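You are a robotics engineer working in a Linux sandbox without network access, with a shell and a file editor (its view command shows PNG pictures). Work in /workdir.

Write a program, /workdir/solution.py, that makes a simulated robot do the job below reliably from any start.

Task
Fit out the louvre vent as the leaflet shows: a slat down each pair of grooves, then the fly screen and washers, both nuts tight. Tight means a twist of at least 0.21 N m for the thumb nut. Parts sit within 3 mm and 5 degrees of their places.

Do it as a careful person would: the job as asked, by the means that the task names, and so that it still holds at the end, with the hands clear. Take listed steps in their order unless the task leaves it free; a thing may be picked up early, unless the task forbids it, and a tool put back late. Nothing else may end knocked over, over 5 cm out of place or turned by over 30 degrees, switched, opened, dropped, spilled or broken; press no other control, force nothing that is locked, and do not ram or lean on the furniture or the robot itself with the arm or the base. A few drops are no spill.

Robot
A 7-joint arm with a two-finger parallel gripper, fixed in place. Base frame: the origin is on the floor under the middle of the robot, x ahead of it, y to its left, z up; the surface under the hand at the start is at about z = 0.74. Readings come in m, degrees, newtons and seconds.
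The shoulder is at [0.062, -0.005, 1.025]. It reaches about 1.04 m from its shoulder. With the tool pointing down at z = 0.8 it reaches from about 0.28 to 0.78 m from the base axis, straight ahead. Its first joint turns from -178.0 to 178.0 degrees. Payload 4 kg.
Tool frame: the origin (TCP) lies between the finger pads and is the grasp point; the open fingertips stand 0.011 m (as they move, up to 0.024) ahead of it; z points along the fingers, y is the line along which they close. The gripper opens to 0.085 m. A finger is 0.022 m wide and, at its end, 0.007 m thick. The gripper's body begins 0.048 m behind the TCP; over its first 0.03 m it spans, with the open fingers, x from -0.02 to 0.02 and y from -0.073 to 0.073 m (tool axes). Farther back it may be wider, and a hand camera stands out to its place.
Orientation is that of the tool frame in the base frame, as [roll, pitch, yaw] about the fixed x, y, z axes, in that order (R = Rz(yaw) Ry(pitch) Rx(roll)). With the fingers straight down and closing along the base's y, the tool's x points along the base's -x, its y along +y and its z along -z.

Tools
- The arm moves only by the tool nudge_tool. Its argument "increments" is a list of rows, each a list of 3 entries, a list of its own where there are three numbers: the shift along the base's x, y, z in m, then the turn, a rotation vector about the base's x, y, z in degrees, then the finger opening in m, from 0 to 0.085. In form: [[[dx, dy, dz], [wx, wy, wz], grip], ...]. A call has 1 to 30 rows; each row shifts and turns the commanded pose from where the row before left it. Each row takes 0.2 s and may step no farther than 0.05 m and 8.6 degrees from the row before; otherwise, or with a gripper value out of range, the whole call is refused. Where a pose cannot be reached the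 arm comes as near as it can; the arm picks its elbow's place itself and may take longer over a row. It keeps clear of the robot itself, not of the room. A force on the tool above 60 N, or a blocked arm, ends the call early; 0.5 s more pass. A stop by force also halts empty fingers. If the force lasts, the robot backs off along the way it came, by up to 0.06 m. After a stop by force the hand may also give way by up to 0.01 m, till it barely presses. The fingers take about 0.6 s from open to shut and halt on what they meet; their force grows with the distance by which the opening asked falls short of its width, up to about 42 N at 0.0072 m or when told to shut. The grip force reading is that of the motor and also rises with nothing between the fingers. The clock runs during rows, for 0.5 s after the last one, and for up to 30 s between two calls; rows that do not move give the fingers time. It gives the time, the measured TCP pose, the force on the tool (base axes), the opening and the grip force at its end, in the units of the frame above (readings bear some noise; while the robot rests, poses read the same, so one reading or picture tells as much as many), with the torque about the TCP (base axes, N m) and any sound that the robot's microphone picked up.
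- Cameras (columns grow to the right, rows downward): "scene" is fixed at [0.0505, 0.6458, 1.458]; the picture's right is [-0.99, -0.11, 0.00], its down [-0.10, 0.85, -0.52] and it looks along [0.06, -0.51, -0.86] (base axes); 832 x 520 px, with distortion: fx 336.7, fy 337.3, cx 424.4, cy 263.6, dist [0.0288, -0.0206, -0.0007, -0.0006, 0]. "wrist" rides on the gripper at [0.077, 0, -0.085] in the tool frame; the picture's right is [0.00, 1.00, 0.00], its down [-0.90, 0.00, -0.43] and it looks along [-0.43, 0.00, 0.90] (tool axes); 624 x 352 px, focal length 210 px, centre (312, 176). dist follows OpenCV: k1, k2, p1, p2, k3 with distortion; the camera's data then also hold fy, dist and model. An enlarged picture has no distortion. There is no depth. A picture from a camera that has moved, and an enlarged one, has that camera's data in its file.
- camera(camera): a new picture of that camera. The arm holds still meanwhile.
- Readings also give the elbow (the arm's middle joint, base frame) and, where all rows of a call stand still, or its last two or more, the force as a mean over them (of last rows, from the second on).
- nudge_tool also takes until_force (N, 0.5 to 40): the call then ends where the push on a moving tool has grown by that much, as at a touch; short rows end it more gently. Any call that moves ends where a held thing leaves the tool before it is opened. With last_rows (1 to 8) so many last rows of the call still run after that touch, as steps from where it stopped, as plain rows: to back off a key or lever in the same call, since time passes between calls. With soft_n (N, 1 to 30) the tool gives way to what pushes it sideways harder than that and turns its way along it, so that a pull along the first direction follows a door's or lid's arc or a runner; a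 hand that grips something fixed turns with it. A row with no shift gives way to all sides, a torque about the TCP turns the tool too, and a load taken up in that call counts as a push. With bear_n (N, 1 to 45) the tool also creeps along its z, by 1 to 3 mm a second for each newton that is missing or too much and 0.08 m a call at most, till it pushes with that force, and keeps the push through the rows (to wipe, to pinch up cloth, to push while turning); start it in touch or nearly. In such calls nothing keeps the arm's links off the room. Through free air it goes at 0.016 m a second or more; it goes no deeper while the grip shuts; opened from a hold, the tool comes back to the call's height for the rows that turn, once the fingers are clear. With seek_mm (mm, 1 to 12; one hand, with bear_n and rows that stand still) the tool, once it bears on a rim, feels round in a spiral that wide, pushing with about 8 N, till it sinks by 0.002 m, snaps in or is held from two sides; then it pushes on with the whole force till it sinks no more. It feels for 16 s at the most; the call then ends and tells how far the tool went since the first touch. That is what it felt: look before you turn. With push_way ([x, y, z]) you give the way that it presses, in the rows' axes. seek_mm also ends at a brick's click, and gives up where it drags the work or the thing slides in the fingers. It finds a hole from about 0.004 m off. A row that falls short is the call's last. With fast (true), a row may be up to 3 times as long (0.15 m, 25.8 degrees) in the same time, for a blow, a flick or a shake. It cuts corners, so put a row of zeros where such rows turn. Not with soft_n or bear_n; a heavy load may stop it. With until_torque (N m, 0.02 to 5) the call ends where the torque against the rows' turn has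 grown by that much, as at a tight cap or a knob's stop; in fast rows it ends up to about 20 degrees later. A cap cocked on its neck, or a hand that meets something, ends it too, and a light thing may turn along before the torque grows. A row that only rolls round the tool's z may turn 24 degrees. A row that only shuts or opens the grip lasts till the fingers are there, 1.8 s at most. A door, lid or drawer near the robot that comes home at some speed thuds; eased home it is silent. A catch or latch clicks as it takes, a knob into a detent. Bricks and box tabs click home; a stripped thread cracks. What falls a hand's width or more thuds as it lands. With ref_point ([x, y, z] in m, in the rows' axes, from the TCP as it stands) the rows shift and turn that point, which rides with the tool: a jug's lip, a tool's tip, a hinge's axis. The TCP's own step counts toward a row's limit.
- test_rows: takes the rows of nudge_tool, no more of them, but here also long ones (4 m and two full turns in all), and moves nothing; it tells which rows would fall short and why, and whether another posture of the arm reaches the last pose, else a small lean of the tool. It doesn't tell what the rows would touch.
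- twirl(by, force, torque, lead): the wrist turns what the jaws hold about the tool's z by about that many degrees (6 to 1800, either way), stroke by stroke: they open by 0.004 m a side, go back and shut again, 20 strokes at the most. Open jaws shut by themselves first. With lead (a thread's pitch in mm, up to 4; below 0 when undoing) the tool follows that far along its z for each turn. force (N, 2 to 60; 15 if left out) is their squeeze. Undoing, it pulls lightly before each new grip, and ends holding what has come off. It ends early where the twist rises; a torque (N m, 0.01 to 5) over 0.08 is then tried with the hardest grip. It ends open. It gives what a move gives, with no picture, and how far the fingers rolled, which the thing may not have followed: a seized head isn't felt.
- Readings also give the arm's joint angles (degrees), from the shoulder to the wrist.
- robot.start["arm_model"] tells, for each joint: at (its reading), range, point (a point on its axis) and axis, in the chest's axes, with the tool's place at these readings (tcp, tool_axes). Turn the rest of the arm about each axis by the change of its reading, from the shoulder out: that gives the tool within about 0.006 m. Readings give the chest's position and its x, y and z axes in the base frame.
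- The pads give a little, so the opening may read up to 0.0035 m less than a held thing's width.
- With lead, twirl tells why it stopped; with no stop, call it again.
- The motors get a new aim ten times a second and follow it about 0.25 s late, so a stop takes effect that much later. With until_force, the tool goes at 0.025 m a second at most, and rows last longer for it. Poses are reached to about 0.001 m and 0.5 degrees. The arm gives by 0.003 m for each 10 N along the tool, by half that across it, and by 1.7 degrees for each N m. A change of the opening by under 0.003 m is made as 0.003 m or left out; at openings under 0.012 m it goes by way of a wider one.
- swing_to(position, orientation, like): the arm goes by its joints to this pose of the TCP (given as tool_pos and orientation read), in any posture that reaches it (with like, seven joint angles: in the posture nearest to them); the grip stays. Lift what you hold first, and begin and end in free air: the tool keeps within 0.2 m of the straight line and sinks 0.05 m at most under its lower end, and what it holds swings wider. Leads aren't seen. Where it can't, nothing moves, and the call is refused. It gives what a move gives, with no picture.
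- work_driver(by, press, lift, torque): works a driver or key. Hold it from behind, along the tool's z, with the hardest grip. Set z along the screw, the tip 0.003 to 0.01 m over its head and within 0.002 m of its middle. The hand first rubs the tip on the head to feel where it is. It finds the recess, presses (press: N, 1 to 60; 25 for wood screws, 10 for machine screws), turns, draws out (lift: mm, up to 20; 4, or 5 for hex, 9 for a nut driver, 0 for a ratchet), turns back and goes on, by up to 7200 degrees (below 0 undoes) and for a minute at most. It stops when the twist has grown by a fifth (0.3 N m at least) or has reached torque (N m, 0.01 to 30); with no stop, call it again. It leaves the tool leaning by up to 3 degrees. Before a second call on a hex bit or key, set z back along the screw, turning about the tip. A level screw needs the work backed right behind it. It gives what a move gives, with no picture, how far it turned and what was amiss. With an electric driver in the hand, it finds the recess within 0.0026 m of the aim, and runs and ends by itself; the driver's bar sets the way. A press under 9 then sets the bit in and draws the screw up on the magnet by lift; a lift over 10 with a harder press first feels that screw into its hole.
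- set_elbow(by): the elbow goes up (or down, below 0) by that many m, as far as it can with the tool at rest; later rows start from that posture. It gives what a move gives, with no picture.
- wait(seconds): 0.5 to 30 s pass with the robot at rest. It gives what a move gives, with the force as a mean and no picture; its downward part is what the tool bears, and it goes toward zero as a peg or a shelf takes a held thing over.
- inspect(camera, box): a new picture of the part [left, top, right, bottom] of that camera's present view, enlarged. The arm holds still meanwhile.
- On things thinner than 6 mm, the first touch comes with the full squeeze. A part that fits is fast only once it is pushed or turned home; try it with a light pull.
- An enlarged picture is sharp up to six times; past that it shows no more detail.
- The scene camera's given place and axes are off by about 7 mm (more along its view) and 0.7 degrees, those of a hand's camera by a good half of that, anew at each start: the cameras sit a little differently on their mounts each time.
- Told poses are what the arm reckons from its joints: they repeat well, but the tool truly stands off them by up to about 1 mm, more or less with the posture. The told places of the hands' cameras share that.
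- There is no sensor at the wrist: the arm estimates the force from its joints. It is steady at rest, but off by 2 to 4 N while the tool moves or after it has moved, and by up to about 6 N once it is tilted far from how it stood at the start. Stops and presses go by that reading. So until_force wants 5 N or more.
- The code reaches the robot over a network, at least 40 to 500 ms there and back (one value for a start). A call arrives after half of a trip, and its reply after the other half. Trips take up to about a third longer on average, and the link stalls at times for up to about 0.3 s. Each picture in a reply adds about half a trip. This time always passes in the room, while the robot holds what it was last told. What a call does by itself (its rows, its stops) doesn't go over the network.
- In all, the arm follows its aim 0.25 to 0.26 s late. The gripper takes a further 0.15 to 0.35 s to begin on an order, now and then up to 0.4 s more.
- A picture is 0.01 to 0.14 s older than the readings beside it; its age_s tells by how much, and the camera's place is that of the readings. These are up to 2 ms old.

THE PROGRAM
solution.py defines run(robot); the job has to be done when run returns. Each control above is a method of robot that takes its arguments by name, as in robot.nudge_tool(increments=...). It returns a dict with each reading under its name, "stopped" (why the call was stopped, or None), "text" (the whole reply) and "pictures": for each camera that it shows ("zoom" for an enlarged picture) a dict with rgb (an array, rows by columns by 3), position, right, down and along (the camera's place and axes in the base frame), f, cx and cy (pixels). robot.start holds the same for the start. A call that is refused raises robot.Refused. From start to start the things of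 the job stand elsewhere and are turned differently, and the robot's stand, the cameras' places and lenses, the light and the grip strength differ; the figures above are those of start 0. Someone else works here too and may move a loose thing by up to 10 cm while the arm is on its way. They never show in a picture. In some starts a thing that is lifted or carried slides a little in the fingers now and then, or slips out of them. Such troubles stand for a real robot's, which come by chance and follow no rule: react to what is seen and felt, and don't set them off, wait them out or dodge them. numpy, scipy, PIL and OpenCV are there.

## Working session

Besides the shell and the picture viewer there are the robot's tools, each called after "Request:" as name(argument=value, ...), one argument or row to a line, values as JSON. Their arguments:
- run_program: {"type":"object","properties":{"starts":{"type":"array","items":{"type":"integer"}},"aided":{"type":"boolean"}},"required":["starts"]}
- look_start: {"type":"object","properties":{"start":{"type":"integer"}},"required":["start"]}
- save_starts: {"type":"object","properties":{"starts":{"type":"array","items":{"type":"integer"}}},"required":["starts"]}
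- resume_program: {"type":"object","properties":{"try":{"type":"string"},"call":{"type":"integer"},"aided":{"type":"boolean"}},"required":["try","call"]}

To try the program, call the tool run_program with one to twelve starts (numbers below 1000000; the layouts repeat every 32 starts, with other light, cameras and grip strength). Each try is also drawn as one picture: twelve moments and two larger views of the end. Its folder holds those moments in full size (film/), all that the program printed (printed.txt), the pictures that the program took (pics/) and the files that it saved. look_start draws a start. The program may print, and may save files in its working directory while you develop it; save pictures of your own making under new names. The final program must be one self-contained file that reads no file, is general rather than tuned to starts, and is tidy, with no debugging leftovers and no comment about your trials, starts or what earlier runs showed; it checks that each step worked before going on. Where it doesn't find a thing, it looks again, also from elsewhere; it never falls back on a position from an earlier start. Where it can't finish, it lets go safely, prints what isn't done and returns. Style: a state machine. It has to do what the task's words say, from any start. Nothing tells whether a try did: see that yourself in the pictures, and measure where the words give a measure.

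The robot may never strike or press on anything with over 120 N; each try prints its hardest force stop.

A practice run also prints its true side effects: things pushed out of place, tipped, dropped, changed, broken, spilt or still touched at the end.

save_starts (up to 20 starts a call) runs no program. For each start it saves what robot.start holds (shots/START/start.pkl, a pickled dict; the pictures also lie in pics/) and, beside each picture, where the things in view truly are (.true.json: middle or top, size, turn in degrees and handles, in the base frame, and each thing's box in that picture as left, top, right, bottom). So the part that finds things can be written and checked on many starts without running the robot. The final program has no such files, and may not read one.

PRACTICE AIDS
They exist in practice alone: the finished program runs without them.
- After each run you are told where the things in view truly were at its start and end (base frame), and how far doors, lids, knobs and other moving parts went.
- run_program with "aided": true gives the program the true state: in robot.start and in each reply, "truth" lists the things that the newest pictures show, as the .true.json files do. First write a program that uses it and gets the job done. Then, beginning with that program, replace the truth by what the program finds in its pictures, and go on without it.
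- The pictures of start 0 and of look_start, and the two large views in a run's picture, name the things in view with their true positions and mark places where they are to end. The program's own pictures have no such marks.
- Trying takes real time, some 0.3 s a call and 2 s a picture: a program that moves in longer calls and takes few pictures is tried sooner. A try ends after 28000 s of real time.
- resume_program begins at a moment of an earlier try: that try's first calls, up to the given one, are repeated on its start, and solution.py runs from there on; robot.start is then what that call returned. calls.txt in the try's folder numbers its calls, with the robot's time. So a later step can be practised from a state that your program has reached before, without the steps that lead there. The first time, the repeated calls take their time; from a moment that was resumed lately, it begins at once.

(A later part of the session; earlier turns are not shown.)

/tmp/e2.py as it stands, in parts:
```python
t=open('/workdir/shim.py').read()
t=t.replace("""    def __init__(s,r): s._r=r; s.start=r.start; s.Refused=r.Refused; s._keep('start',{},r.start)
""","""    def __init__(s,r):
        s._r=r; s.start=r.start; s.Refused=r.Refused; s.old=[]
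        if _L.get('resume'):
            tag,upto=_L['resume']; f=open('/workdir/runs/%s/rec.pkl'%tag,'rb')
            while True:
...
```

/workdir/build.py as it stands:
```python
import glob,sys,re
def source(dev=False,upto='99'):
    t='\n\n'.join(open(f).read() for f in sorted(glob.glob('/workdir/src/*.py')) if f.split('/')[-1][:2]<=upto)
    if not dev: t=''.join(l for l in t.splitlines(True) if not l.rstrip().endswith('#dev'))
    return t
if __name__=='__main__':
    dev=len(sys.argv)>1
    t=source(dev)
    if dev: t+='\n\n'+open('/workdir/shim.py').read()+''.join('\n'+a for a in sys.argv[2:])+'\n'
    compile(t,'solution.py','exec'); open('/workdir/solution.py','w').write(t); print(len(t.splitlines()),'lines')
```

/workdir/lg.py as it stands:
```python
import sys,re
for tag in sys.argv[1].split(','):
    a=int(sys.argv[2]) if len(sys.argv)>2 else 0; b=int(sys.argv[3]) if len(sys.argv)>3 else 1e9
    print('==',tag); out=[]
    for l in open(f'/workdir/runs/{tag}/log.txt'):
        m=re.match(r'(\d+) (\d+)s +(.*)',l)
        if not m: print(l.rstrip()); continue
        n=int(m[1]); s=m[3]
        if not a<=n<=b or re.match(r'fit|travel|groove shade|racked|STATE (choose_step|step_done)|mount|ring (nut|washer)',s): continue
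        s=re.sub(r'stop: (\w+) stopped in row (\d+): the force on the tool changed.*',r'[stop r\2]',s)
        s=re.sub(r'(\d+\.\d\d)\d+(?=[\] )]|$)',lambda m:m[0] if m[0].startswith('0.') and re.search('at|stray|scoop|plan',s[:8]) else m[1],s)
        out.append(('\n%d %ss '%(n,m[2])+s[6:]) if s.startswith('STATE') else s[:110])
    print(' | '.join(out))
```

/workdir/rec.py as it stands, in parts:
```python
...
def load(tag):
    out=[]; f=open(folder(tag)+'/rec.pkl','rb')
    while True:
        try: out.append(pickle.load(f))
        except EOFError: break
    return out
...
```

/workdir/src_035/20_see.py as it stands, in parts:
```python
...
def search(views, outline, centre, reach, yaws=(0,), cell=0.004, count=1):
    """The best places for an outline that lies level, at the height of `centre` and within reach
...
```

Request:
run_program(
  starts=[112,113,114,115,116,117,118,119,120,121,122,123],
  aided=false,
)

```text
start 112: the program ran to its end; ended at 1340 s after 537 calls; force stops 0; side effects: none; picture: runs/036_start112/film.png
truly, at the start (base frame, m): louvre slat middle [0.409, 0.399, 0.775], turned -77.0 degrees; louvre slat middle [0.454, 0.41, 0.775], turned -77.0 degrees; louvre slat middle [0.499, 0.42, 0.775], turned -77.0 degrees; louvre slat middle [0.544, 0.43, 0.775], turned -77.0 degrees; louvre slat middle [0.589, 0.44, 0.775], turned -77.0 degrees; louvre slat middle [0.633, 0.45, 0.775], turned -77.0 degrees; fly screen middle [0.437, -0.193, 0.755], turned -88.0 degrees; rubber washer middle [0.673, -0.067, 0.744], turned 108.0 degrees; rubber washer middle [0.669, -0.167, 0.744], turned -10.0 degrees; thumb nut middle [0.617, -0.307, 0.748], turned -136.0 degrees; thumb nut middle [0.713, -0.225,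 0.748], turned 117.0 degrees; louvre frame middle [0.5, 0.1, 0.782], turned -90.0 degrees
truly, at the end (base frame, m): louvre slat middle [0.415, 0.1, 0.77], turned 90.0 degrees; louvre slat middle [0.449, 0.101, 0.77], turned 90.0 degrees; louvre slat middle [0.483, 0.101, 0.77], turned 90.0 degrees; louvre slat middle [0.517, 0.101, 0.77], turned 90.0 degrees; louvre slat middle [0.551, 0.1, 0.77], turned 90.0 degrees; louvre slat middle [0.585, 0.101, 0.77], turned 90.0 degrees; fly screen middle [0.501, 0.099, 0.81], turned -90.0 degrees; rubber washer middle [0.5, 0.213, 0.807], turned 91.0 degrees; rubber washer middle [0.5, -0.014, 0.807], turned 97.0 degrees; thumb nut middle [0.5, -0.014, 0.819], turned -42.0 degrees; thumb nut middle [0.5, 0.214, 0.819], turned 19.0 degrees; louvre frame middle [0.5, 0.1, 0.782], turned -90.0 degrees; leaflet middle [0.852, 0.117, 0.873], turned -94.0 degrees
setback: the washer is not where it was
done: six slats, the fly screen and both washers are in place, and both nuts are tight

start 113: the program ran to its end; ended at 1393 s after 642 calls; force stops 0; side effects: none; picture: runs/036_start113/film.png
truly, at the start (base frame, m): louvre slat middle [0.374, 0.392, 0.775], turned -66.0 degrees; louvre slat middle [0.416, 0.41, 0.775], turned -66.0 degrees; louvre slat middle [0.459, 0.429, 0.775], turned -66.0 degrees; louvre slat middle [0.501, 0.447, 0.775], turned -66.0 degrees; louvre slat middle [0.543, 0.465, 0.775], turned -66.0 degrees; louvre slat middle [0.585, 0.484, 0.775], turned -66.0 degrees; fly screen middle [0.416, -0.21, 0.755], turned -102.0 degrees; rubber washer middle [0.634, -0.127, 0.744], turned -19.0 degrees; rubber washer middle [0.636, 0.248, 0.744], turned -128.0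 degrees; thumb nut middle [0.574, -0.021, 0.748], turned -121.0 degrees; thumb nut middle [0.628, -0.287, 0.748], turned -102.0 degrees; louvre frame middle [0.45, 0.15, 0.782], turned -90.0 degrees
truly, at the end (base frame, m): louvre slat middle [0.365, 0.151, 0.77], turned 90.0 degrees; louvre slat middle [0.399, 0.15, 0.77], turned 90.0 degrees; louvre slat middle [0.433, 0.151, 0.77], turned 90.0 degrees; louvre slat middle [0.467, 0.151, 0.77], turned 90.0 degrees; louvre slat middle [0.501, 0.15, 0.77], turned 90.0 degrees; louvre slat middle [0.535, 0.149, 0.77], turned 90.0 degrees; fly screen middle [0.449, 0.15, 0.81], turned -90.0 degrees; rubber washer middle [0.449, 0.263, 0.807], turned -95.0 degrees; rubber washer middle [0.45, 0.037, 0.807], turned -36.0 degrees; thumb nut middle [0.45, 0.264, 0.819], turned -176.0 degrees; thumb nut middle [0.45, 0.036, 0.819], turned -16.0 degrees; louvre frame middle [0.45, 0.15, 0.782], turned -90.0 degrees; leaflet middle [0.79, 0.183, 0.873], turned -87.0 degrees
setback: the screen is not where it was
done: six slats, the fly screen and both washers are in place, and both nuts are tight

start 114: the program ran to its end; ended at 1474 s after 612 calls; force stops 0; side effects: none; picture: runs/036_start114/film.png
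truly, at the start (base frame, m): louvre slat middle [0.279, 0.328, 0.775], turned -90.0 degrees; louvre slat middle [0.325, 0.328, 0.775], turned -90.0 degrees; louvre slat middle [0.371, 0.328, 0.775], turned -90.0 degrees; louvre slat middle [0.417, 0.328, 0.775], turned -90.0 degrees; louvre slat middle [0.463, 0.328, 0.775], turned -90.0 degrees; louvre slat middle [0.509, 0.328, 0.775], turned -90.0 degrees; fly screen middle [0.4, -0.288, 0.755], turned 172.0 degrees; rubber washer middle [0.7, -0.169, 0.744], turned 20.0 degrees; rubber washer middle [0.648, -0.057, 0.744], turned 163.0 degrees; thumb nut middle [0.584, -0.114, 0.748], turned -80.0 degrees; thumb nut middle [0.647, -0.149, 0.748], turned -176.0 degrees; louvre frame middle [0.45, 0.05, 0.782], turned -90.0 degrees; slat rack middle [0.394, 0.328, 0.753], turned -90.0 degrees; leaflet middle [0.792, 0.08, 0.873], turned -92.0 degrees
truly, at the end (base frame, m): louvre slat middle [0.501, 0.051, 0.77], turned 90.0 degrees; louvre slat middle [0.467, 0.05, 0.77], turned 90.0 degrees; louvre slat middle [0.433, 0.05, 0.77], turned 90.0 degrees; louvre slat middle [0.399, 0.05, 0.77], turned 90.0 degrees; louvre slat middle [0.365, 0.05, 0.77], turned 90.0 degrees; louvre slat middle [0.535, 0.05, 0.77], turned 90.0 degrees; fly screen middle [0.449, 0.05, 0.81], turned 90.0 degrees; rubber washer middle [0.45, -0.063, 0.807], turned -114.0 degrees; rubber washer middle [0.45, 0.164, 0.807], turned -109.0 degrees; thumb nut middle [0.45, -0.064, 0.819], turned 73.0 degrees; thumb nut middle [0.45, 0.164, 0.819], turned 135.0 degrees; louvre frame middle [0.45, 0.05, 0.782], turned -90.0 degrees; leaflet middle [0.792, 0.08, 0.873], turned -92.0 degrees
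setback: the nut is not where it was
done: six slats, the fly screen and both washers are in place, and both nuts are tight

start 115: the program ran to its end; ended at 1469 s after 589 calls; force stops 0; side effects: none; picture: runs/036_start115/film.png
truly, at the start (base frame, m): louvre slat middle [0.379, 0.419, 0.775], turned -106.0 degrees; louvre slat middle [0.423, 0.406, 0.775], turned -106.0 degrees; louvre slat middle [0.467, 0.393, 0.775], turned -106.0 degrees; louvre slat middle [0.511, 0.38, 0.775], turned -106.0 degrees; louvre slat middle [0.555, 0.367, 0.775], turned -106.0 degrees; louvre slat middle [0.599, 0.354, 0.775], turned -106.0 degrees; fly screen middle [0.459, -0.215, 0.755], turned -177.0 degrees; rubber washer middle [0.646, 0.142, 0.744], turned -83.0 degrees; rubber washer middle [0.633, -0.21, 0.744], turned -6.0 degrees; thumb nut middle [0.731, -0.186, 0.748], turned 2.0 degrees; thumb nut middle [0.763, -0.293, 0.748], turned 130.0 degrees; slat rack middle [0.489, 0.387, 0.753], turned -106.0 degrees; louvre frame middle [0.45, 0.1, 0.782], turned -90.0 degrees
truly, at the end (base frame, m): louvre slat middle [0.365, 0.101, 0.77], turned 90.0 degrees; louvre slat middle [0.399, 0.1, 0.77], turned 90.0 degrees; louvre slat middle [0.433, 0.1, 0.77], turned 90.0 degrees; louvre slat middle [0.467, 0.101, 0.77], turned 90.0 degrees; louvre slat middle [0.501, 0.101, 0.77], turned 90.0 degrees; louvre slat middle [0.535, 0.101, 0.77], turned 90.0 degrees; fly screen middle [0.45, 0.1, 0.81], turned -90.0 degrees; rubber washer middle [0.45, -0.013, 0.807], turned -171.0 degrees; rubber washer middle [0.45, 0.215, 0.807], turned -77.0 degrees; thumb nut middle [0.45, 0.214, 0.819], turned -44.0 degrees; thumb nut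 middle [0.45, -0.014, 0.819], turned -135.0 degrees; louvre frame middle [0.45, 0.1, 0.782], turned -90.0 degrees; leaflet middle [0.778, 0.166, 0.873], turned -89.0 degrees
setback: the nut is not where it was
done: six slats, the fly screen and both washers are in place, and both nuts are tight

start 116: the program ran to its end; ended at 1610 s after 748 calls; force stops 0; side effects: none; picture: runs/036_start116/film.png
truly, at the start (base frame, m): louvre slat middle [0.413, 0.459, 0.775], turned -93.0 degrees; louvre slat middle [0.459, 0.457, 0.775], turned -93.0 degrees; louvre slat middle [0.505, 0.455, 0.775], turned -93.0 degrees; louvre slat middle [0.551, 0.453, 0.775], turned -93.0 degrees; louvre slat middle [0.596, 0.451, 0.775], turned -93.0 degrees; louvre slat middle [0.642, 0.449, 0.775], turned -93.0 degrees; fly screen middle [0.506, -0.241, 0.755], turned 1.0 degrees; rubber washer middle [0.572, -0.017, 0.744], turned 85.0 degrees; rubber washer middle [0.72, -0.094, 0.744], turned -6.0 degrees; thumb nut middle [0.762, -0.319, 0.748], turned 136.0 degrees; thumb nut middle [0.669, -0.091, 0.748], turned 89.0 degrees; louvre frame middle [0.55, 0.15, 0.782], turned -90.0 degrees
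truly, at the end (base frame, m): louvre slat middle [0.533, 0.15, 0.77], turned 90.0 degrees; louvre slat middle [0.465, 0.15, 0.77], turned 90.0 degrees; louvre slat middle [0.499, 0.149, 0.77], turned 90.0 degrees; louvre slat middle [0.567, 0.151, 0.77], turned 90.0 degrees; louvre slat middle [0.601, 0.15, 0.77], turned 90.0 degrees; louvre slat middle [0.635, 0.149, 0.77], turned 90.0 degrees; fly screen middle [0.55, 0.15, 0.81], turned 90.0 degrees; rubber washer middle [0.55, 0.037, 0.807], turned -97.0 degrees; rubber washer middle [0.55, 0.264, 0.807], turned -111.0 degrees; thumb nut middle [0.55, 0.036, 0.819], turned -136.0 degrees; thumb nut middle [0.55, 0.264, 0.819], turned -13.0 degrees; louvre frame middle [0.55, 0.15, 0.782], turned -90.0 degrees; leaflet middle [0.86, 0.203, 0.873], turned -91.0 degrees
done: six slats, the fly screen and both washers are in place, and both nuts are tight

start 117: the program ran to its end; ended at 1287 s after 541 calls; force stops 0; side effects: none; picture: runs/036_start117/film.png
truly, at the start (base frame, m): louvre slat middle [0.373, 0.389, 0.775], turned -96.0 degrees; louvre slat middle [0.419, 0.384, 0.775], turned -96.0 degrees; louvre slat middle [0.465, 0.379, 0.775], turned -96.0 degrees; louvre slat middle [0.51, 0.374, 0.775], turned -96.0 degrees; louvre slat middle [0.556, 0.369, 0.775], turned -96.0 degrees; louvre slat middle [0.602, 0.364, 0.775], turned -96.0 degrees; fly screen middle [0.457, -0.26, 0.755], turned -169.0 degrees; rubber washer middle [0.76, -0.266, 0.744], turned 134.0 degrees; rubber washer middle [0.735, -0.373, 0.744], turned 21.0 degrees; thumb nut middle [0.658, -0.201, 0.748], turned 73.0 degrees; thumb nut middle [0.622, -0.082, 0.748], turned 7.0 degrees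; louvre frame middle [0.5, 0.1, 0.782], turned -90.0 degrees; slat rack middle [0.487, 0.377, 0.753], turned -96.0 degrees
truly, at the end (base frame, m): louvre slat middle [0.415, 0.1, 0.77], turned 90.0 degrees; louvre slat middle [0.449, 0.1, 0.77], turned 90.0 degrees; louvre slat middle [0.483, 0.1, 0.77], turned 90.0 degrees; louvre slat middle [0.517, 0.099, 0.77], turned 90.0 degrees; louvre slat middle [0.551, 0.1, 0.77], turned 90.0 degrees; louvre slat middle [0.585, 0.1, 0.77], turned 90.0 degrees; fly screen middle [0.499, 0.099, 0.81], turned -90.0 degrees; rubber washer middle [0.5, -0.013, 0.807], turned -156.0 degrees; rubber washer middle [0.499, 0.214, 0.807], turned -38.0 degrees; thumb nut middle [0.5, 0.214, 0.819], turned -14.0 degrees; thumb nut middle [0.5, -0.014, 0.819], turned 163.0 degrees; louvre frame middle [0.5, 0.1, 0.782], turned -90.0 degrees; leaflet middle [0.846, 0.017, 0.873], turned -90.0 degrees
done: six slats, the fly screen and both washers are in place, and both nuts are tight

start 118: the program ran to its end; ended at 1231 s after 508 calls; force stops 0; side effects: none; picture: runs/036_start118/film.png
truly, at the start (base frame, m): louvre slat middle [0.37, 0.486, 0.775], turned -101.0 degrees; louvre slat middle [0.415, 0.478, 0.775], turned -101.0 degrees; louvre slat middle [0.46, 0.469, 0.775], turned -101.0 degrees; louvre slat middle [0.506, 0.46, 0.775], turned -101.0 degrees; louvre slat middle [0.551, 0.451, 0.775], turned -101.0 degrees; louvre slat middle [0.596, 0.442, 0.775], turned -101.0 degrees; fly screen middle [0.448, -0.182, 0.755], turned 2.0 degrees; rubber washer middle [0.683, 0.177, 0.744], turned -119.0 degrees; rubber washer middle [0.613, -0.057, 0.744], turned -29.0 degrees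; thumb nut middle [0.638, -0.216, 0.748], turned -3.0 degrees; thumb nut middle [0.618, -0.344, 0.748], turned 150.0 degrees; louvre frame middle [0.5, 0.15, 0.782], turned -90.0 degrees
truly, at the end (base frame, m): louvre slat middle [0.415, 0.149, 0.77], turned 90.0 degrees; louvre slat middle [0.449, 0.15, 0.77], turned 90.0 degrees; louvre slat middle [0.551, 0.15, 0.77], turned 90.0 degrees; louvre slat middle [0.517, 0.15, 0.77], turned 90.0 degrees; louvre slat middle [0.483, 0.149, 0.77], turned 90.0 degrees; louvre slat middle [0.585, 0.149, 0.77], turned 90.0 degrees; fly screen middle [0.499, 0.15, 0.81], turned 90.0 degrees; rubber washer middle [0.5, 0.037, 0.807], turned -24.0 degrees; rubber washer middle [0.5, 0.263, 0.807], turned -68.0 degrees; thumb nut middle [0.5, 0.036, 0.819], turned 76.0 degrees; thumb nut middle [0.5, 0.264, 0.819], turned 76.0 degrees; louvre frame middle [0.5, 0.15, 0.782], turned -90.0 degrees; leaflet middle [0.831, 0.213, 0.873], turned -89.0 degrees
done: six slats, the fly screen and both washers are in place, and both nuts are tight

start 119: the program ran to its end; ended at 1554 s after 672 calls; force stops 0; side effects: none; picture: runs/036_start119/film.png
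truly, at the start (base frame, m): louvre slat middle [0.314, 0.425, 0.775], turned -104.0 degrees; louvre slat middle [0.359, 0.414, 0.775], turned -104.0 degrees; louvre slat middle [0.403, 0.403, 0.775], turned -104.0 degrees; louvre slat middle [0.448, 0.392, 0.775], turned -104.0 degrees; louvre slat middle [0.493, 0.381, 0.775], turned -104.0 degrees; louvre slat middle [0.537, 0.371, 0.775], turned -104.0 degrees; fly screen middle [0.395, -0.184, 0.755], turned -90.0 degrees; rubber washer middle [0.586, -0.272, 0.744], turned 115.0 degrees; rubber washer middle [0.645, 0.123, 0.744], turned 115.0 degrees; thumb nut middle [0.649, -0.271, 0.748], turned -1.0 degrees; thumb nut middle [0.713, -0.252, 0.748], turned -163.0 degrees; slat rack middle [0.426, 0.398, 0.753], turned -104.0 degrees; louvre frame middle [0.45, 0.1, 0.782], turned -90.0 degrees
truly, at the end (base frame, m): louvre slat middle [0.365, 0.1, 0.77], turned 90.0 degrees; louvre slat middle [0.399, 0.099, 0.77], turned 90.0 degrees; louvre slat middle [0.433, 0.1, 0.77], turned 90.0 degrees; louvre slat middle [0.467, 0.1, 0.77], turned 90.0 degrees; louvre slat middle [0.501, 0.101, 0.77], turned 90.0 degrees; louvre slat middle [0.535, 0.101, 0.77], turned 90.0 degrees; fly screen middle [0.449, 0.1, 0.81], turned -90.0 degrees; rubber washer middle [0.45, -0.014, 0.807], turned -119.0 degrees; rubber washer middle [0.45, 0.213, 0.807], turned 22.0 degrees; thumb nut middle [0.45, 0.214, 0.819], turned -106.0 degrees; thumb nut middle [0.45, -0.014, 0.819], turned -78.0 degrees; louvre frame middle [0.45, 0.1, 0.782], turned -90.0 degrees; leaflet middle [0.8, 0.107, 0.873], turned -87.0 degrees
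setback: the part slipped out of the fingers
setback: the part slipped out of the fingers
done: six slats, the fly screen and both washers are in place, and both nuts are tight

start 120: the program ran to its end; ended at 1396 s after 581 calls; force stops 0; side effects: none; picture: runs/036_start120/film.png
truly, at the start (base frame, m): louvre slat middle [0.325, 0.404, 0.775], turned -73.0 degrees; louvre slat middle [0.369, 0.418, 0.775], turned -73.0 degrees; louvre slat middle [0.413, 0.431, 0.775], turned -73.0 degrees; louvre slat middle [0.457, 0.444, 0.775], turned -73.0 degrees; louvre slat middle [0.501, 0.458, 0.775], turned -73.0 degrees; louvre slat middle [0.545, 0.471, 0.775], turned -73.0 degrees; fly screen middle [0.464, -0.27, 0.755], turned -25.0 degrees; rubber washer middle [0.407, -0.047, 0.744], turned 156.0 degrees; thumb nut middle [0.565, -0.049, 0.748], turned -43.0 degrees; thumb nut middle [0.646, -0.051, 0.748], turned -1.0 degrees; slat rack middle [0.435, 0.438, 0.753], turned -73.0 degrees; louvre frame middle [0.45, 0.15, 0.782], turned -90.0 degrees
truly, at the end (base frame, m): louvre slat middle [0.365, 0.151, 0.77], turned 90.0 degrees; louvre slat middle [0.399, 0.15, 0.77], turned 90.0 degrees; louvre slat middle [0.433, 0.15, 0.77], turned 90.0 degrees; louvre slat middle [0.467, 0.15, 0.77], turned 90.0 degrees; louvre slat middle [0.501, 0.149, 0.77], turned 90.0 degrees; louvre slat middle [0.535, 0.15, 0.77], turned 90.0 degrees; fly screen middle [0.45, 0.15, 0.81], turned -90.0 degrees; rubber washer middle [0.45, 0.036, 0.807], turned -29.0 degrees; rubber washer middle [0.45, 0.263, 0.807], turned -50.0 degrees; thumb nut middle [0.45, 0.036, 0.819], turned 103.0 degrees; thumb nut middle [0.45, 0.264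, 0.819], turned -15.0 degrees; louvre frame middle [0.45, 0.15, 0.782], turned -90.0 degrees; leaflet middle [0.746, 0.216, 0.873], turned -87.0 degrees
setback: the screen is not where it was
done: six slats, the fly screen and both washers are in place, and both nuts are tight

start 121: the program ran to its end; ended at 1636 s after 664 calls; force stops 0; side effects: none; picture: runs/036_start121/film.png
truly, at the start (base frame, m): louvre slat middle [0.336, 0.465, 0.775], turned -73.0 degrees; louvre slat middle [0.38, 0.478, 0.775], turned -73.0 degrees; louvre slat middle [0.424, 0.491, 0.775], turned -73.0 degrees; louvre slat middle [0.468, 0.505, 0.775], turned -73.0 degrees; louvre slat middle [0.512, 0.518, 0.775], turned -73.0 degrees; louvre slat middle [0.556, 0.531, 0.775], turned -73.0 degrees; fly screen middle [0.429, -0.125, 0.755], turned 167.0 degrees; rubber washer middle [0.813, -0.142, 0.744], turned -7.0 degrees; rubber washer middle [0.646, -0.039, 0.744], turned 18.0 degrees; thumb nut middle [0.739, -0.011, 0.748], turned 146.0 degrees; thumb nut middle [0.711, -0.138, 0.748], turned 78.0 degrees; louvre frame middle [0.45, 0.2, 0.782], turned -90.0 degrees; slat rack middle [0.446, 0.498, 0.753], turned -73.0 degrees
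truly, at the end (base frame, m): louvre slat middle [0.365, 0.2, 0.77], turned 90.0 degrees; louvre slat middle [0.399, 0.2, 0.77], turned 90.0 degrees; louvre slat middle [0.433, 0.201, 0.77], turned 90.0 degrees; louvre slat middle [0.467, 0.201, 0.77], turned 90.0 degrees; louvre slat middle [0.501, 0.2, 0.77], turned 90.0 degrees; louvre slat middle [0.535, 0.2, 0.77], turned 90.0 degrees; fly screen middle [0.45, 0.2, 0.81], turned 90.0 degrees; rubber washer middle [0.449, 0.086, 0.807], turned 86.0 degrees; rubber washer middle [0.45, 0.313, 0.807], turned -68.0 degrees; thumb nut middle [0.45, 0.314, 0.819], turned 136.0 degrees; thumb nut middle [0.45, 0.086, 0.819], turned 137.0 degrees; louvre frame middle [0.45, 0.2, 0.782], turned -90.0 degrees; leaflet middle [0.814, 0.273, 0.873], turned -88.0 degrees
setback: the washer is not where it was
done: six slats, the fly screen and both washers are in place, and both nuts are tight

start 122: the program ran to its end; ended at 1214 s after 522 calls; force stops 0; side effects: none; picture: runs/036_start122/film.png
truly, at the start (base frame, m): louvre slat middle [0.453, 0.376, 0.775], turned -64.0 degrees; louvre slat middle [0.495, 0.397, 0.775], turned -64.0 degrees; louvre slat middle [0.536, 0.417, 0.775], turned -64.0 degrees; louvre slat middle [0.578, 0.437, 0.775], turned -64.0 degrees; louvre slat middle [0.619, 0.457, 0.775], turned -64.0 degrees; louvre slat middle [0.66, 0.477, 0.775], turned -64.0 degrees; fly screen middle [0.517, -0.214, 0.755], turned -90.0 degrees; rubber washer middle [0.747, -0.005, 0.744], turned 35.0 degrees; rubber washer middle [0.767, 0.076, 0.744], turned 89.0 degrees; thumb nut middle [0.73, -0.304, 0.748], turned 83.0 degrees; thumb nut middle [0.708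, -0.105, 0.748], turned -41.0 degrees; louvre frame middle [0.55, 0.1, 0.782], turned -90.0 degrees; slat rack middle [0.557, 0.427, 0.753], turned -64.0 degrees
truly, at the end (base frame, m): louvre slat middle [0.465, 0.101, 0.77], turned 90.0 degrees; louvre slat middle [0.499, 0.101, 0.77], turned 90.0 degrees; louvre slat middle [0.533, 0.101, 0.77], turned 90.0 degrees; louvre slat middle [0.567, 0.1, 0.77], turned 90.0 degrees; louvre slat middle [0.601, 0.099, 0.77], turned 90.0 degrees; louvre slat middle [0.635, 0.101, 0.77], turned 90.0 degrees; fly screen middle [0.549, 0.1, 0.81], turned -90.0 degrees; rubber washer middle [0.55, -0.014, 0.807], turned 113.0 degrees; rubber washer middle [0.55, 0.214, 0.807], turned -163.0 degrees; thumb nut middle [0.55, -0.014, 0.819], turned 165.0 degrees; thumb nut middle [0.55, 0.214, 0.819], turned -105.0 degrees; louvre frame middle [0.55, 0.1, 0.782], turned -90.0 degrees; leaflet middle [0.904, 0.069, 0.873], turned -93.0 degrees
done: six slats, the fly screen and both washers are in place, and both nuts are tight

start 123: the program ran to its end; ended at 1202 s after 536 calls; force stops 0; side effects: none; picture: runs/036_start123/film.png
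truly, at the start (base frame, m): louvre slat middle [0.298, 0.438, 0.775], turned -97.0 degrees; louvre slat middle [0.344, 0.432, 0.775], turned -97.0 degrees; louvre slat middle [0.389, 0.427, 0.775], turned -97.0 degrees; louvre slat middle [0.435, 0.421, 0.775], turned -97.0 degrees; louvre slat middle [0.48, 0.416, 0.775], turned -97.0 degrees; louvre slat middle [0.526, 0.41, 0.775], turned -97.0 degrees; fly screen middle [0.37, -0.178, 0.755], turned -75.0 degrees; rubber washer middle [0.578, 0.1, 0.744], turned 171.0 degrees; rubber washer middle [0.55, -0.119, 0.744], turned -4.0 degrees; thumb nut middle [0.572, -0.047, 0.748], turned 95.0 degrees; thumb nut middle [0.604, -0.163, 0.748], turned -87.0 degrees; louvre frame middle [0.4, 0.15, 0.782], turned -90.0 degrees; slat rack middle [0.412, 0.424, 0.753], turned -97.0 degrees
truly, at the end (base frame, m): louvre slat middle [0.315, 0.149, 0.77], turned 90.0 degrees; louvre slat middle [0.349, 0.149, 0.77], turned 90.0 degrees; louvre slat middle [0.383, 0.15, 0.77], turned 90.0 degrees; louvre slat middle [0.417, 0.15, 0.77], turned 90.0 degrees; louvre slat middle [0.451, 0.151, 0.77], turned 90.0 degrees; louvre slat middle [0.485, 0.15, 0.77], turned 90.0 degrees; fly screen middle [0.399, 0.15, 0.81], turned -90.0 degrees; rubber washer middle [0.399, 0.037, 0.807], turned -102.0 degrees; rubber washer middle [0.4, 0.263, 0.807], turned -80.0 degrees; thumb nut middle [0.4, 0.036, 0.819], turned -172.0 degrees; thumb nut middle [0.4, 0.264, 0.819], turned 165.0 degrees; louvre frame middle [0.4, 0.15, 0.782], turned -90.0 degrees; leaflet middle [0.752, 0.152, 0.873], turned -94.0 degrees
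done: six slats, the fly screen and both washers are in place, and both nuts are tight
```

```bash
cd /workdir; diff -r src src_035 && echo "src == src_035"; ls runs | tail -14 | tr '\n' ' '; echo; grep -c " TB \|CRASH" runs/036_*/log.txt | tr '\n' ' '; echo; for t in runs/036_*; do echo -n "$t: "; grep "stop: twirl" $t/log.txt | sed 's/.*stop: twirl//' | cut -c1-95 | sort | uniq -c | tr '\n' '|'; echo; done | cut -c1-420; python lg.py 036_start119 | grep -A4 "slipped" | cut -c1-220
```

```text
src == src_035
034_start103 035_start109 036_start112 036_start113 036_start114 036_start115 036_start116 036_start117 036_start118 036_start119 036_start120 036_start121 036_start122 036_start123 
runs/036_start112/log.txt:0 runs/036_start113/log.txt:0 runs/036_start114/log.txt:0 runs/036_start115/log.txt:0 runs/036_start116/log.txt:0 runs/036_start117/log.txt:0 runs/036_start118/log.txt:0 runs/036_start119/log.txt:0 runs/036_start120/log.txt:0 runs/036_start121/log.txt:0 runs/036_start122/log.txt:0 runs/036_start123/log.txt:0 
runs/036_start112:       4  the twist at the wrist rose to the torque asked for|
runs/036_start113:       5  the twist at the wrist rose to the torque asked for|
runs/036_start114:       6  the twist at the wrist rose to the torque asked for|
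runs/036_start115:       5  the twist at the wrist rose to the torque asked for|
runs/036_start116:       6  the twist at the wrist rose to the torque asked for|
runs/036_start117:       6  the twist at the wrist rose to the torque asked for|
runs/036_start118:       6  the twist at the wrist rose to the torque asked for|
runs/036_start119:       6  the twist at the wrist rose to the torque asked for|
runs/036_start120:       6  the twist at the wrist rose to the torque asked for|
runs/036_start121:       4  the twist at the wrist rose to the torque asked for|
runs/036_start122:       6  the twist at the wrist rose to the torque asked for|
runs/036_start123:       6  the twist at the wrist rose to the torque asked for|
93 178s take_slat | stop: nudge_tool stopped in row 6: the held thing left the tool; the commanded pose is now the measured one | SETBACK the part slipped out of the fingers | DROP at [0.3599 0.4187 0.8719] lifted [0.000
110 211s recover | 
112 213s find_vent | 
118 224s find_slats | hidden () | red at [0.3551 0.4067 0.7698] 0.2221 | stray [0.3616 0.4171 0.7880 -105.12 7.34 -0.4444] -8231.96 0.8110 0.0577 | slats 4 1 | 
148 299s choose_slat | plan 1 slat loose 4 (35 -0.0050 0.0300 0 0.0280 26.96 179.18) | 
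--
486 889s take_ring | plan washer 0.0000 [0.0000 0.0000 0.0180] -89.90 | gripped 0.01 | stop: nudge_tool stopped in row 2: the held thing left the tool; the commanded pose is now the measured one | SETBACK the part slippe
496 906s recover | 
498 909s find_vent | 
501 912s find_rings | 
509 919s take_ring | plan washer 0.0000 [0.0000 0.0000 0.0180] -89.98 | gripped 0.01 | 
```

View /workdir/runs/036_start119/film.png

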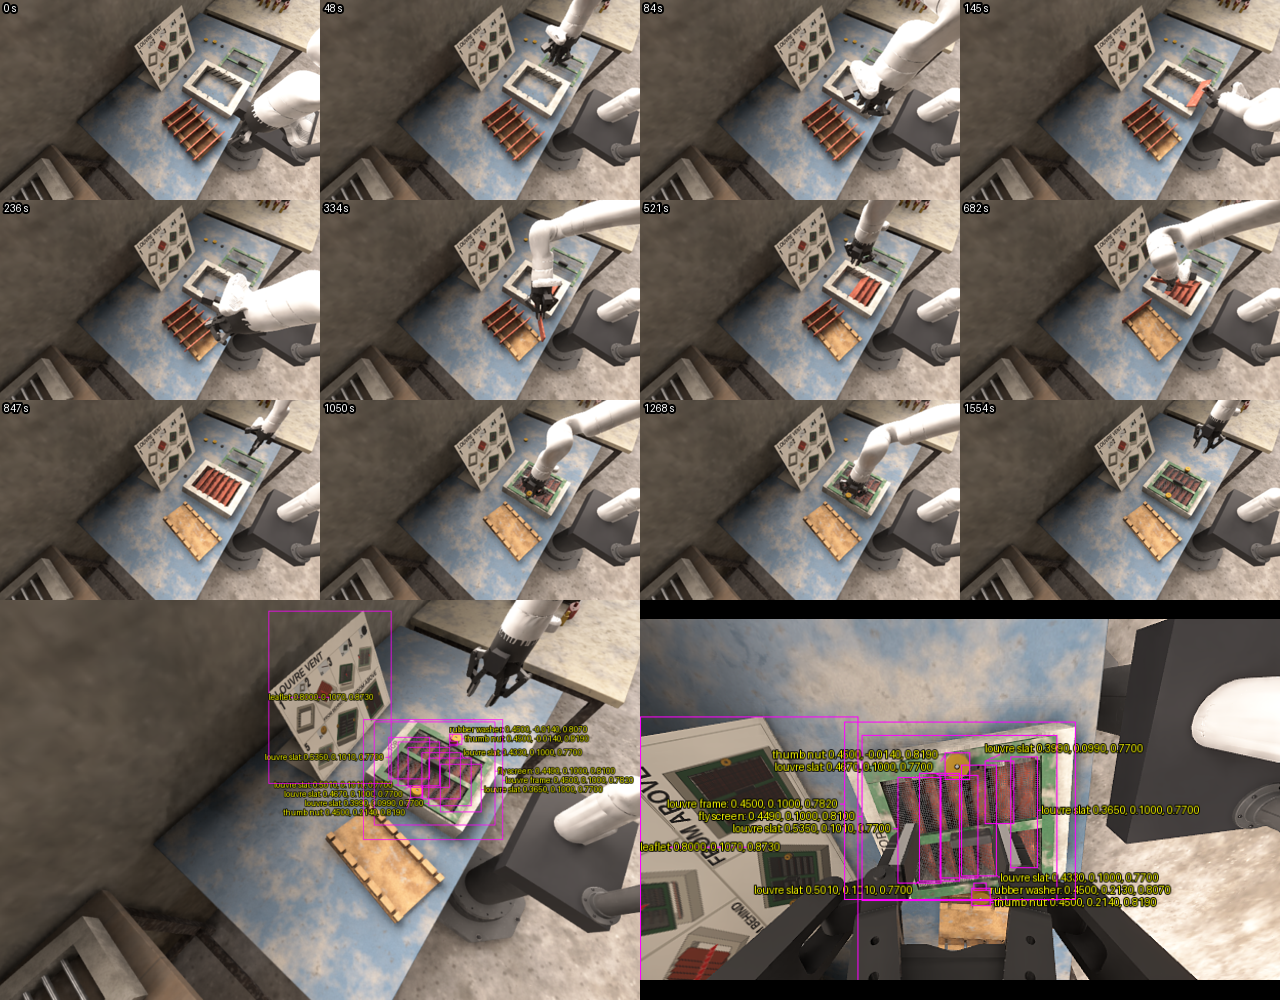

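```bash
cd /workdir; cat > t45.py <<'E'
import sys,re
from rec import load
for tag in sys.argv[1:]:
    print(tag)
    for r in load(tag):
        if r['kind']=='call' and r['name']=='twirl':
            rep=r['reply']; t=rep['text']
            extra=[l for l in t.splitlines() if not re.match(r'(time_s|tool_pos|orientation|contact_force|moment|finger_gap|grip_force|joint angles|elbow|chest)',l)]
            print('  ',r['n'],r['kw'],'z',rep['tool_pos'][2],' | '.join(extra)[:230])
E
python t45.py 036_start112 036_start113 036_start115 036_start121 036_start117
```

```text
036_start112
   476 {'by': 1800, 'lead': 1.0, 'torque': 0.3} z 0.8406 mean force: [-0.7, -0.91, 0.53] | fingers rolled: 810.0 | strokes: 6
   477 {'by': 1800, 'lead': 1.0, 'torque': 0.3} z 0.8389 mean force: [-2.02, -0.07, 0.57] | fingers rolled: 720.0 | strokes: 5
   478 {'by': 1800, 'lead': 1.0, 'torque': 0.3} z 0.8366 mean force: [-0.46, 0.48, 0.02] | fingers rolled: 670.0 | strokes: 6 | stopped: the twist at the wrist rose to the torque asked for
   479 {'by': 30, 'lead': 1.0, 'torque': 0.4} z 0.8367 mean force: [-0.24, -0.68, -1.54] | fingers rolled: 1.0 | strokes: 2 | stopped: the twist at the wrist rose to the torque asked for
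   480 {'by': 30, 'lead': 1.0, 'torque': 0.4} z 0.8366 mean force: [-0.22, -0.01, -0.42] | fingers rolled: 30.0 | strokes: 1
   526 {'by': 1800, 'lead': 1.0, 'torque': 0.3} z 0.8411 mean force: [-0.95, 1.0, -0.19] | fingers rolled: 1030.0 | strokes: 6
   527 {'by': 1800, 'lead': 1.0, 'torque': 0.3} z 0.8404 mean force: [-1.15, 0.24, -0.59] | fingers rolled: 890.0 | strokes: 6
   528 {'by': 1800, 'lead': 1.0, 'torque': 0.3} z 0.8404 mean force: [0.33, 0.3, -0.45] | fingers rolled: 259.0 | strokes: 4 | stopped: the twist at the wrist rose to the torque asked for
   529 {'by': 30, 'lead': 1.0, 'torque': 0.4} z 0.8408 mean force: [-0.21, 0.53, 1.12] | fingers rolled: 1.0 | strokes: 2 | stopped: the twist at the wrist rose to the torque asked for
   530 {'by': 30, 'lead': 1.0, 'torque': 0.4} z 0.8408 mean force: [0.49, 1.07, 0.99] | fingers rolled: 30.0 | strokes: 1
036_start113
   583 {'by': 1800, 'lead': 1.0, 'torque': 0.3} z 0.8414 mean force: [0.51, 2.09, 1.9] | fingers rolled: 800.0 | strokes: 5
   584 {'by': 1800, 'lead': 1.0, 'torque': 0.3} z 0.8414 mean force: [-1.2, 2.15, 0.88] | fingers rolled: 720.0 | strokes: 5
   585 {'by': 1800, 'lead': 1.0, 'torque': 0.3} z 0.8414 mean force: [0.09, -0.43, 2.1] | fingers rolled: 656.0 | strokes: 6 | stopped: the twist at the wrist rose to the torque asked for
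   586 {'by': 30, 'lead': 1.0, 'torque': 0.4} z 0.8416 mean force: [1.14, -0.02, 1.86] | fingers rolled: 1.0 | strokes: 2 | stopped: the twist at the wrist rose to the torque asked for
   587 {'by': 30, 'lead': 1.0, 'torque': 0.4} z 0.8416 mean force: [-0.13, -0.18, 0.04] | fingers rolled: 30.0 | strokes: 1
   631 {'by': 1800, 'lead': 1.0, 'torque': 0.3} z 0.8405 mean force: [-1.5, 1.04, 0.8] | fingers rolled: 1020.0 | strokes: 6
   632 {'by': 1800, 'lead': 1.0, 'torque': 0.3} z 0.8401 mean force: [-1.05, 0.87, -0.36] | fingers rolled: 900.0 | strokes: 6
   633 {'by': 1800, 'lead': 1.0, 'torque': 0.3} z 0.8398 mean force: [-1.42, -0.46, 0.05] | fingers rolled: 258.0 | strokes: 4 | stopped: the twist at the wrist rose to the torque asked for
   634 {'by': 30, 'lead': 1.0, 'torque': 0.4} z 0.8398 mean force: [-0.54, 0.73, 1.49] | fingers rolled: 1.0 | strokes: 2 | stopped: the twist at the wrist rose to the torque asked for
   635 {'by': 30, 'lead': 1.0, 'torque': 0.4} z 0.8398 mean force: [0.24, 2.0, 1.78] | fingers rolled: 1.0 | strokes: 2 | stopped: the twist at the wrist rose to the torque asked for
036_start115
   532 {'by': 1800, 'lead': 1.0, 'torque': 0.3} z 0.8417 mean force: [0.95, -1.4, -0.75] | fingers rolled: 810.0 | strokes: 6
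   533 {'by': 1800, 'lead': 1.0, 'torque': 0.3} z 0.8392 mean force: [1.55, -1.63, -1.62] | fingers rolled: 900.0 | strokes: 6
   534 {'by': 1800, 'lead': 1.0, 'torque': 0.3} z 0.8387 mean force: [1.86, -1.03, 0.12] | fingers rolled: 465.0 | strokes: 5 | stopped: the twist at the wrist rose to the torque asked for
   535 {'by': 30, 'lead': 1.0, 'torque': 0.4} z 0.8387 mean force: [0.46, -2.31, -0.88] | fingers rolled: 1.0 | strokes: 2 | stopped: the twist at the wrist rose to the torque asked for
   536 {'by': 30, 'lead': 1.0, 'torque': 0.4} z 0.8383 mean force: [0.7, -0.68, -0.83] | fingers rolled: 1.0 | strokes: 2 | stopped: the twist at the wrist rose to the torque asked for
   578 {'by': 1800, 'lead': 1.0, 'torque': 0.3} z 0.8393 mean force: [1.36, 0.13, -0.47] | fingers rolled: 1030.0 | strokes: 6
   579 {'by': 1800, 'lead': 1.0, 'torque': 0.3} z 0.8372 mean force: [0.47, -1.13, -0.39] | fingers rolled: 900.0 | strokes: 6
   580 {'by': 1800, 'lead': 1.0, 'torque': 0.3} z 0.8364 mean force: [0.27, -0.41, 0.57] | fingers rolled: 232.0 | strokes: 4 | stopped: the twist at the wrist rose to the torque asked for
   581 {'by': 30, 'lead': 1.0, 'torque': 0.4} z 0.8362 mean force: [1.81, -2.48, 0.98] | fingers rolled: 2.0 | strokes: 2 | stopped: the twist at the wrist rose to the torque asked for
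   582 {'by': 30, 'lead': 1.0, 'torque': 0.4} z 0.8361 mean force: [0.44, -1.41, 1.37] | fingers rolled: 30.0 | strokes: 1
036_start121
   606 {'by': 1800, 'lead': 1.0, 'torque': 0.3} z 0.841 mean force: [-1.18, -1.16, -0.8] | fingers rolled: 790.0 | strokes: 5
   607 {'by': 1800, 'lead': 1.0, 'torque': 0.3} z 0.8388 mean force: [-0.44, -0.48, -0.77] | fingers rolled: 720.0 | strokes: 5
   608 {'by': 1800, 'lead': 1.0, 'torque': 0.3} z 0.8361 mean force: [0.81, 1.26, -2.49] | fingers rolled: 670.0 | strokes: 6 | stopped: the twist at the wrist rose to the torque asked for
   609 {'by': 30, 'lead': 1.0, 'torque': 0.4} z 0.836 mean force: [-0.37, -0.09, -1.7] | fingers rolled: 1.0 | strokes: 2 | stopped: the twist at the wrist rose to the torque asked for
   610 {'by': 30, 'lead': 1.0, 'torque': 0.4} z 0.8357 mean force: [-0.2, 0.08, -1.16] | fingers rolled: 1.0 | strokes: 2 | stopped: the twist at the wrist rose to the torque asked for
   652 {'by': 1800, 'lead': 1.0, 'torque': 0.3} z 0.8398 mean force: [1.12, 0.02, -0.85] | fingers rolled: 1020.0 | strokes: 6
   653 {'by': 1800, 'lead': 1.0, 'torque': 0.3} z 0.8382 mean force: [2.08, -1.31, -2.42] | fingers rolled: 900.0 | strokes: 6
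   654 {'by': 1800, 'lead': 1.0, 'torque': 0.3} z 0.8385 mean force: [0.28, -0.16, 0.1] | fingers rolled: 258.0 | strokes: 4 | stopped: the twist at the wrist rose to the torque asked for
   655 {'by': 30, 'lead': 1.0, 'torque': 0.4} z 0.8385 mean force: [-0.86, -1.13, -1.83] | fingers rolled: 30.0 | strokes: 2
   656 {'by': 30, 'lead': 1.0, 'torque': 0.4} z 0.8388 mean force: [-0.38, -1.7, -1.07] | fingers rolled: 30.0 | strokes: 2
036_start117
   480 {'by': 1800, 'lead': 1.0, 'torque': 0.3} z 0.8408 mean force: [-0.34, -0.95, -0.94] | fingers rolled: 810.0 | strokes: 6
   481 {'by': 1800, 'lead': 1.0, 'torque': 0.3} z 0.8382 mean force: [1.14, 1.22, 0.86] | fingers rolled: 900.0 | strokes: 6
   482 {'by': 1800, 'lead': 1.0, 'torque': 0.3} z 0.8362 mean force: [-0.2, 1.05, -0.91] | fingers rolled: 489.0 | strokes: 5 | stopped: the twist at the wrist rose to the torque asked for
   483 {'by': 30, 'lead': 1.0, 'torque': 0.4} z 0.8363 mean force: [1.23, -0.34, -1.03] | fingers rolled: 2.0 | strokes: 2 | stopped: the twist at the wrist rose to the torque asked for
   484 {'by': 30, 'lead': 1.0, 'torque': 0.4} z 0.8363 mean force: [0.3, -0.46, -1.15] | fingers rolled: 1.0 | strokes: 2 | stopped: the twist at the wrist rose to the torque asked for
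   530 {'by': 1800, 'lead': 1.0, 'torque': 0.3} z 0.8394 mean force: [0.61, 0.29, -0.63] | fingers rolled: 1030.0 | strokes: 6
   531 {'by': 1800, 'lead': 1.0, 'torque': 0.3} z 0.8373 mean force: [0.49, 1.24, 0.25] | fingers rolled: 710.0 | strokes: 5
   532 {'by': 1800, 'lead': 1.0, 'torque': 0.3} z 0.836 mean force: [0.07, 0.72, -0.33] | fingers rolled: 438.0 | strokes: 5 | stopped: the twist at the wrist rose to the torque asked for
   533 {'by': 30, 'lead': 1.0, 'torque': 0.4} z 0.836 mean force: [0.19, 1.17, -1.45] | fingers rolled: 1.0 | strokes: 2 | stopped: the twist at the wrist rose to the torque asked for
   534 {'by': 30, 'lead': 1.0, 'torque': 0.4} z 0.8361 mean force: [-0.2, -0.65, -0.82] | fingers rolled: 1.0 | strokes: 2 | stopped: the twist at the wrist rose to the torque asked for
```

```bash
cd /workdir; cat > t46.py <<'E'
import sys,re,glob,os
from rec import load
for d in sorted(glob.glob('runs/029_*')+glob.glob('runs/030_*')+glob.glob('runs/031_*')):
    tag=os.path.basename(d); prev=None
    for r in load(tag):
        if r['kind']!='call': continue
        nuts=[t for t in r['reply'].get('truth',[]) if t['name']=='thumb nut']
        p=r['reply'].get('tool_pos')
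        if r['name']=='twirl' and nuts:
            n=min(nuts,key=lambda t:(t['centre'][0]-p[0])**2+(t['centre'][1]-p[1])**2)
            rolled=re.search(r'fingers rolled: (\S+)',r['reply']['text'])[1]; st=re.search(r'strokes: (\S+)',r['reply']['text'])[1]
            if r['kw']['by']<100 and prev is not None:
                print(tag,r['n'],r['kw'].get('torque'),r['kw'].get('force'),'rolled',rolled,'strokes',st,'stop' if r['reply']['stopped'] else '-','nut turned',round((prev-n['yaw']+180)%360-180,1))
            prev=n['yaw']
E
python t46.py | awk '$6>=25 || NR%6==0' | head -50; grep -il "crack\|sound" runs/036_*/log.txt runs/036_*/calls.txt | head; python - <<'E'
from rec import load
import glob,os,collections
c=collections.Counter()
for d in sorted(glob.glob('/workdir/runs/036_*')):
    for r in load(os.path.basename(d)):
        if r['kind']=='call':
            for k,v in r['reply'].items():
                if 'sound' in k or 'heard' in k: c[(r['name'],k,str(v)[:60])]+=1
print(c)
E
```

```text
031_start80 175 0.4 None rolled 45.0 strokes 1 - nut turned 0.0
031_start80 176 0.5 None rolled 45.0 strokes 2 - nut turned 1.0
031_start80 177 0.6 None rolled 45.0 strokes 1 - nut turned 0.0
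031_start80 222 0.3 None rolled 1.0 strokes 2 stop nut turned 3.0
031_start80 224 0.4 None rolled 45.0 strokes 1 - nut turned 1.0
031_start80 225 0.5 None rolled 45.0 strokes 1 - nut turned 0.0
031_start80 226 0.6 None rolled 45.0 strokes 1 - nut turned 0.0
031_start87 247 0.4 None rolled 1.0 strokes 2 stop nut turned 3.0
031_start87 249 0.5 None rolled 45.0 strokes 1 - nut turned 1.0
031_start87 250 0.6 None rolled 45.0 strokes 1 - nut turned 0.0
031_start87 296 0.4 None rolled 1.0 strokes 2 stop nut turned 3.0
031_start87 298 0.6 None rolled 45.0 strokes 1 - nut turned 0.0
031_start96 177 0.4 None rolled 45.0 strokes 2 - nut turned 1.0
031_start96 178 0.4 None rolled 45.0 strokes 2 - nut turned 1.0
031_start96 179 0.5 None rolled 45.0 strokes 1 - nut turned 0.0
031_start96 180 0.6 None rolled 45.0 strokes 1 - nut turned 0.0
031_start96 224 0.4 None rolled 45.0 strokes 1 - nut turned 0.0
031_start96 226 0.5 None rolled 45.0 strokes 1 - nut turned 1.0
031_start96 227 0.6 None rolled 45.0 strokes 2 - nut turned 0.0
031_start99 216 0.3 None rolled 1.0 strokes 2 stop nut turned 6.0
Counter()
```

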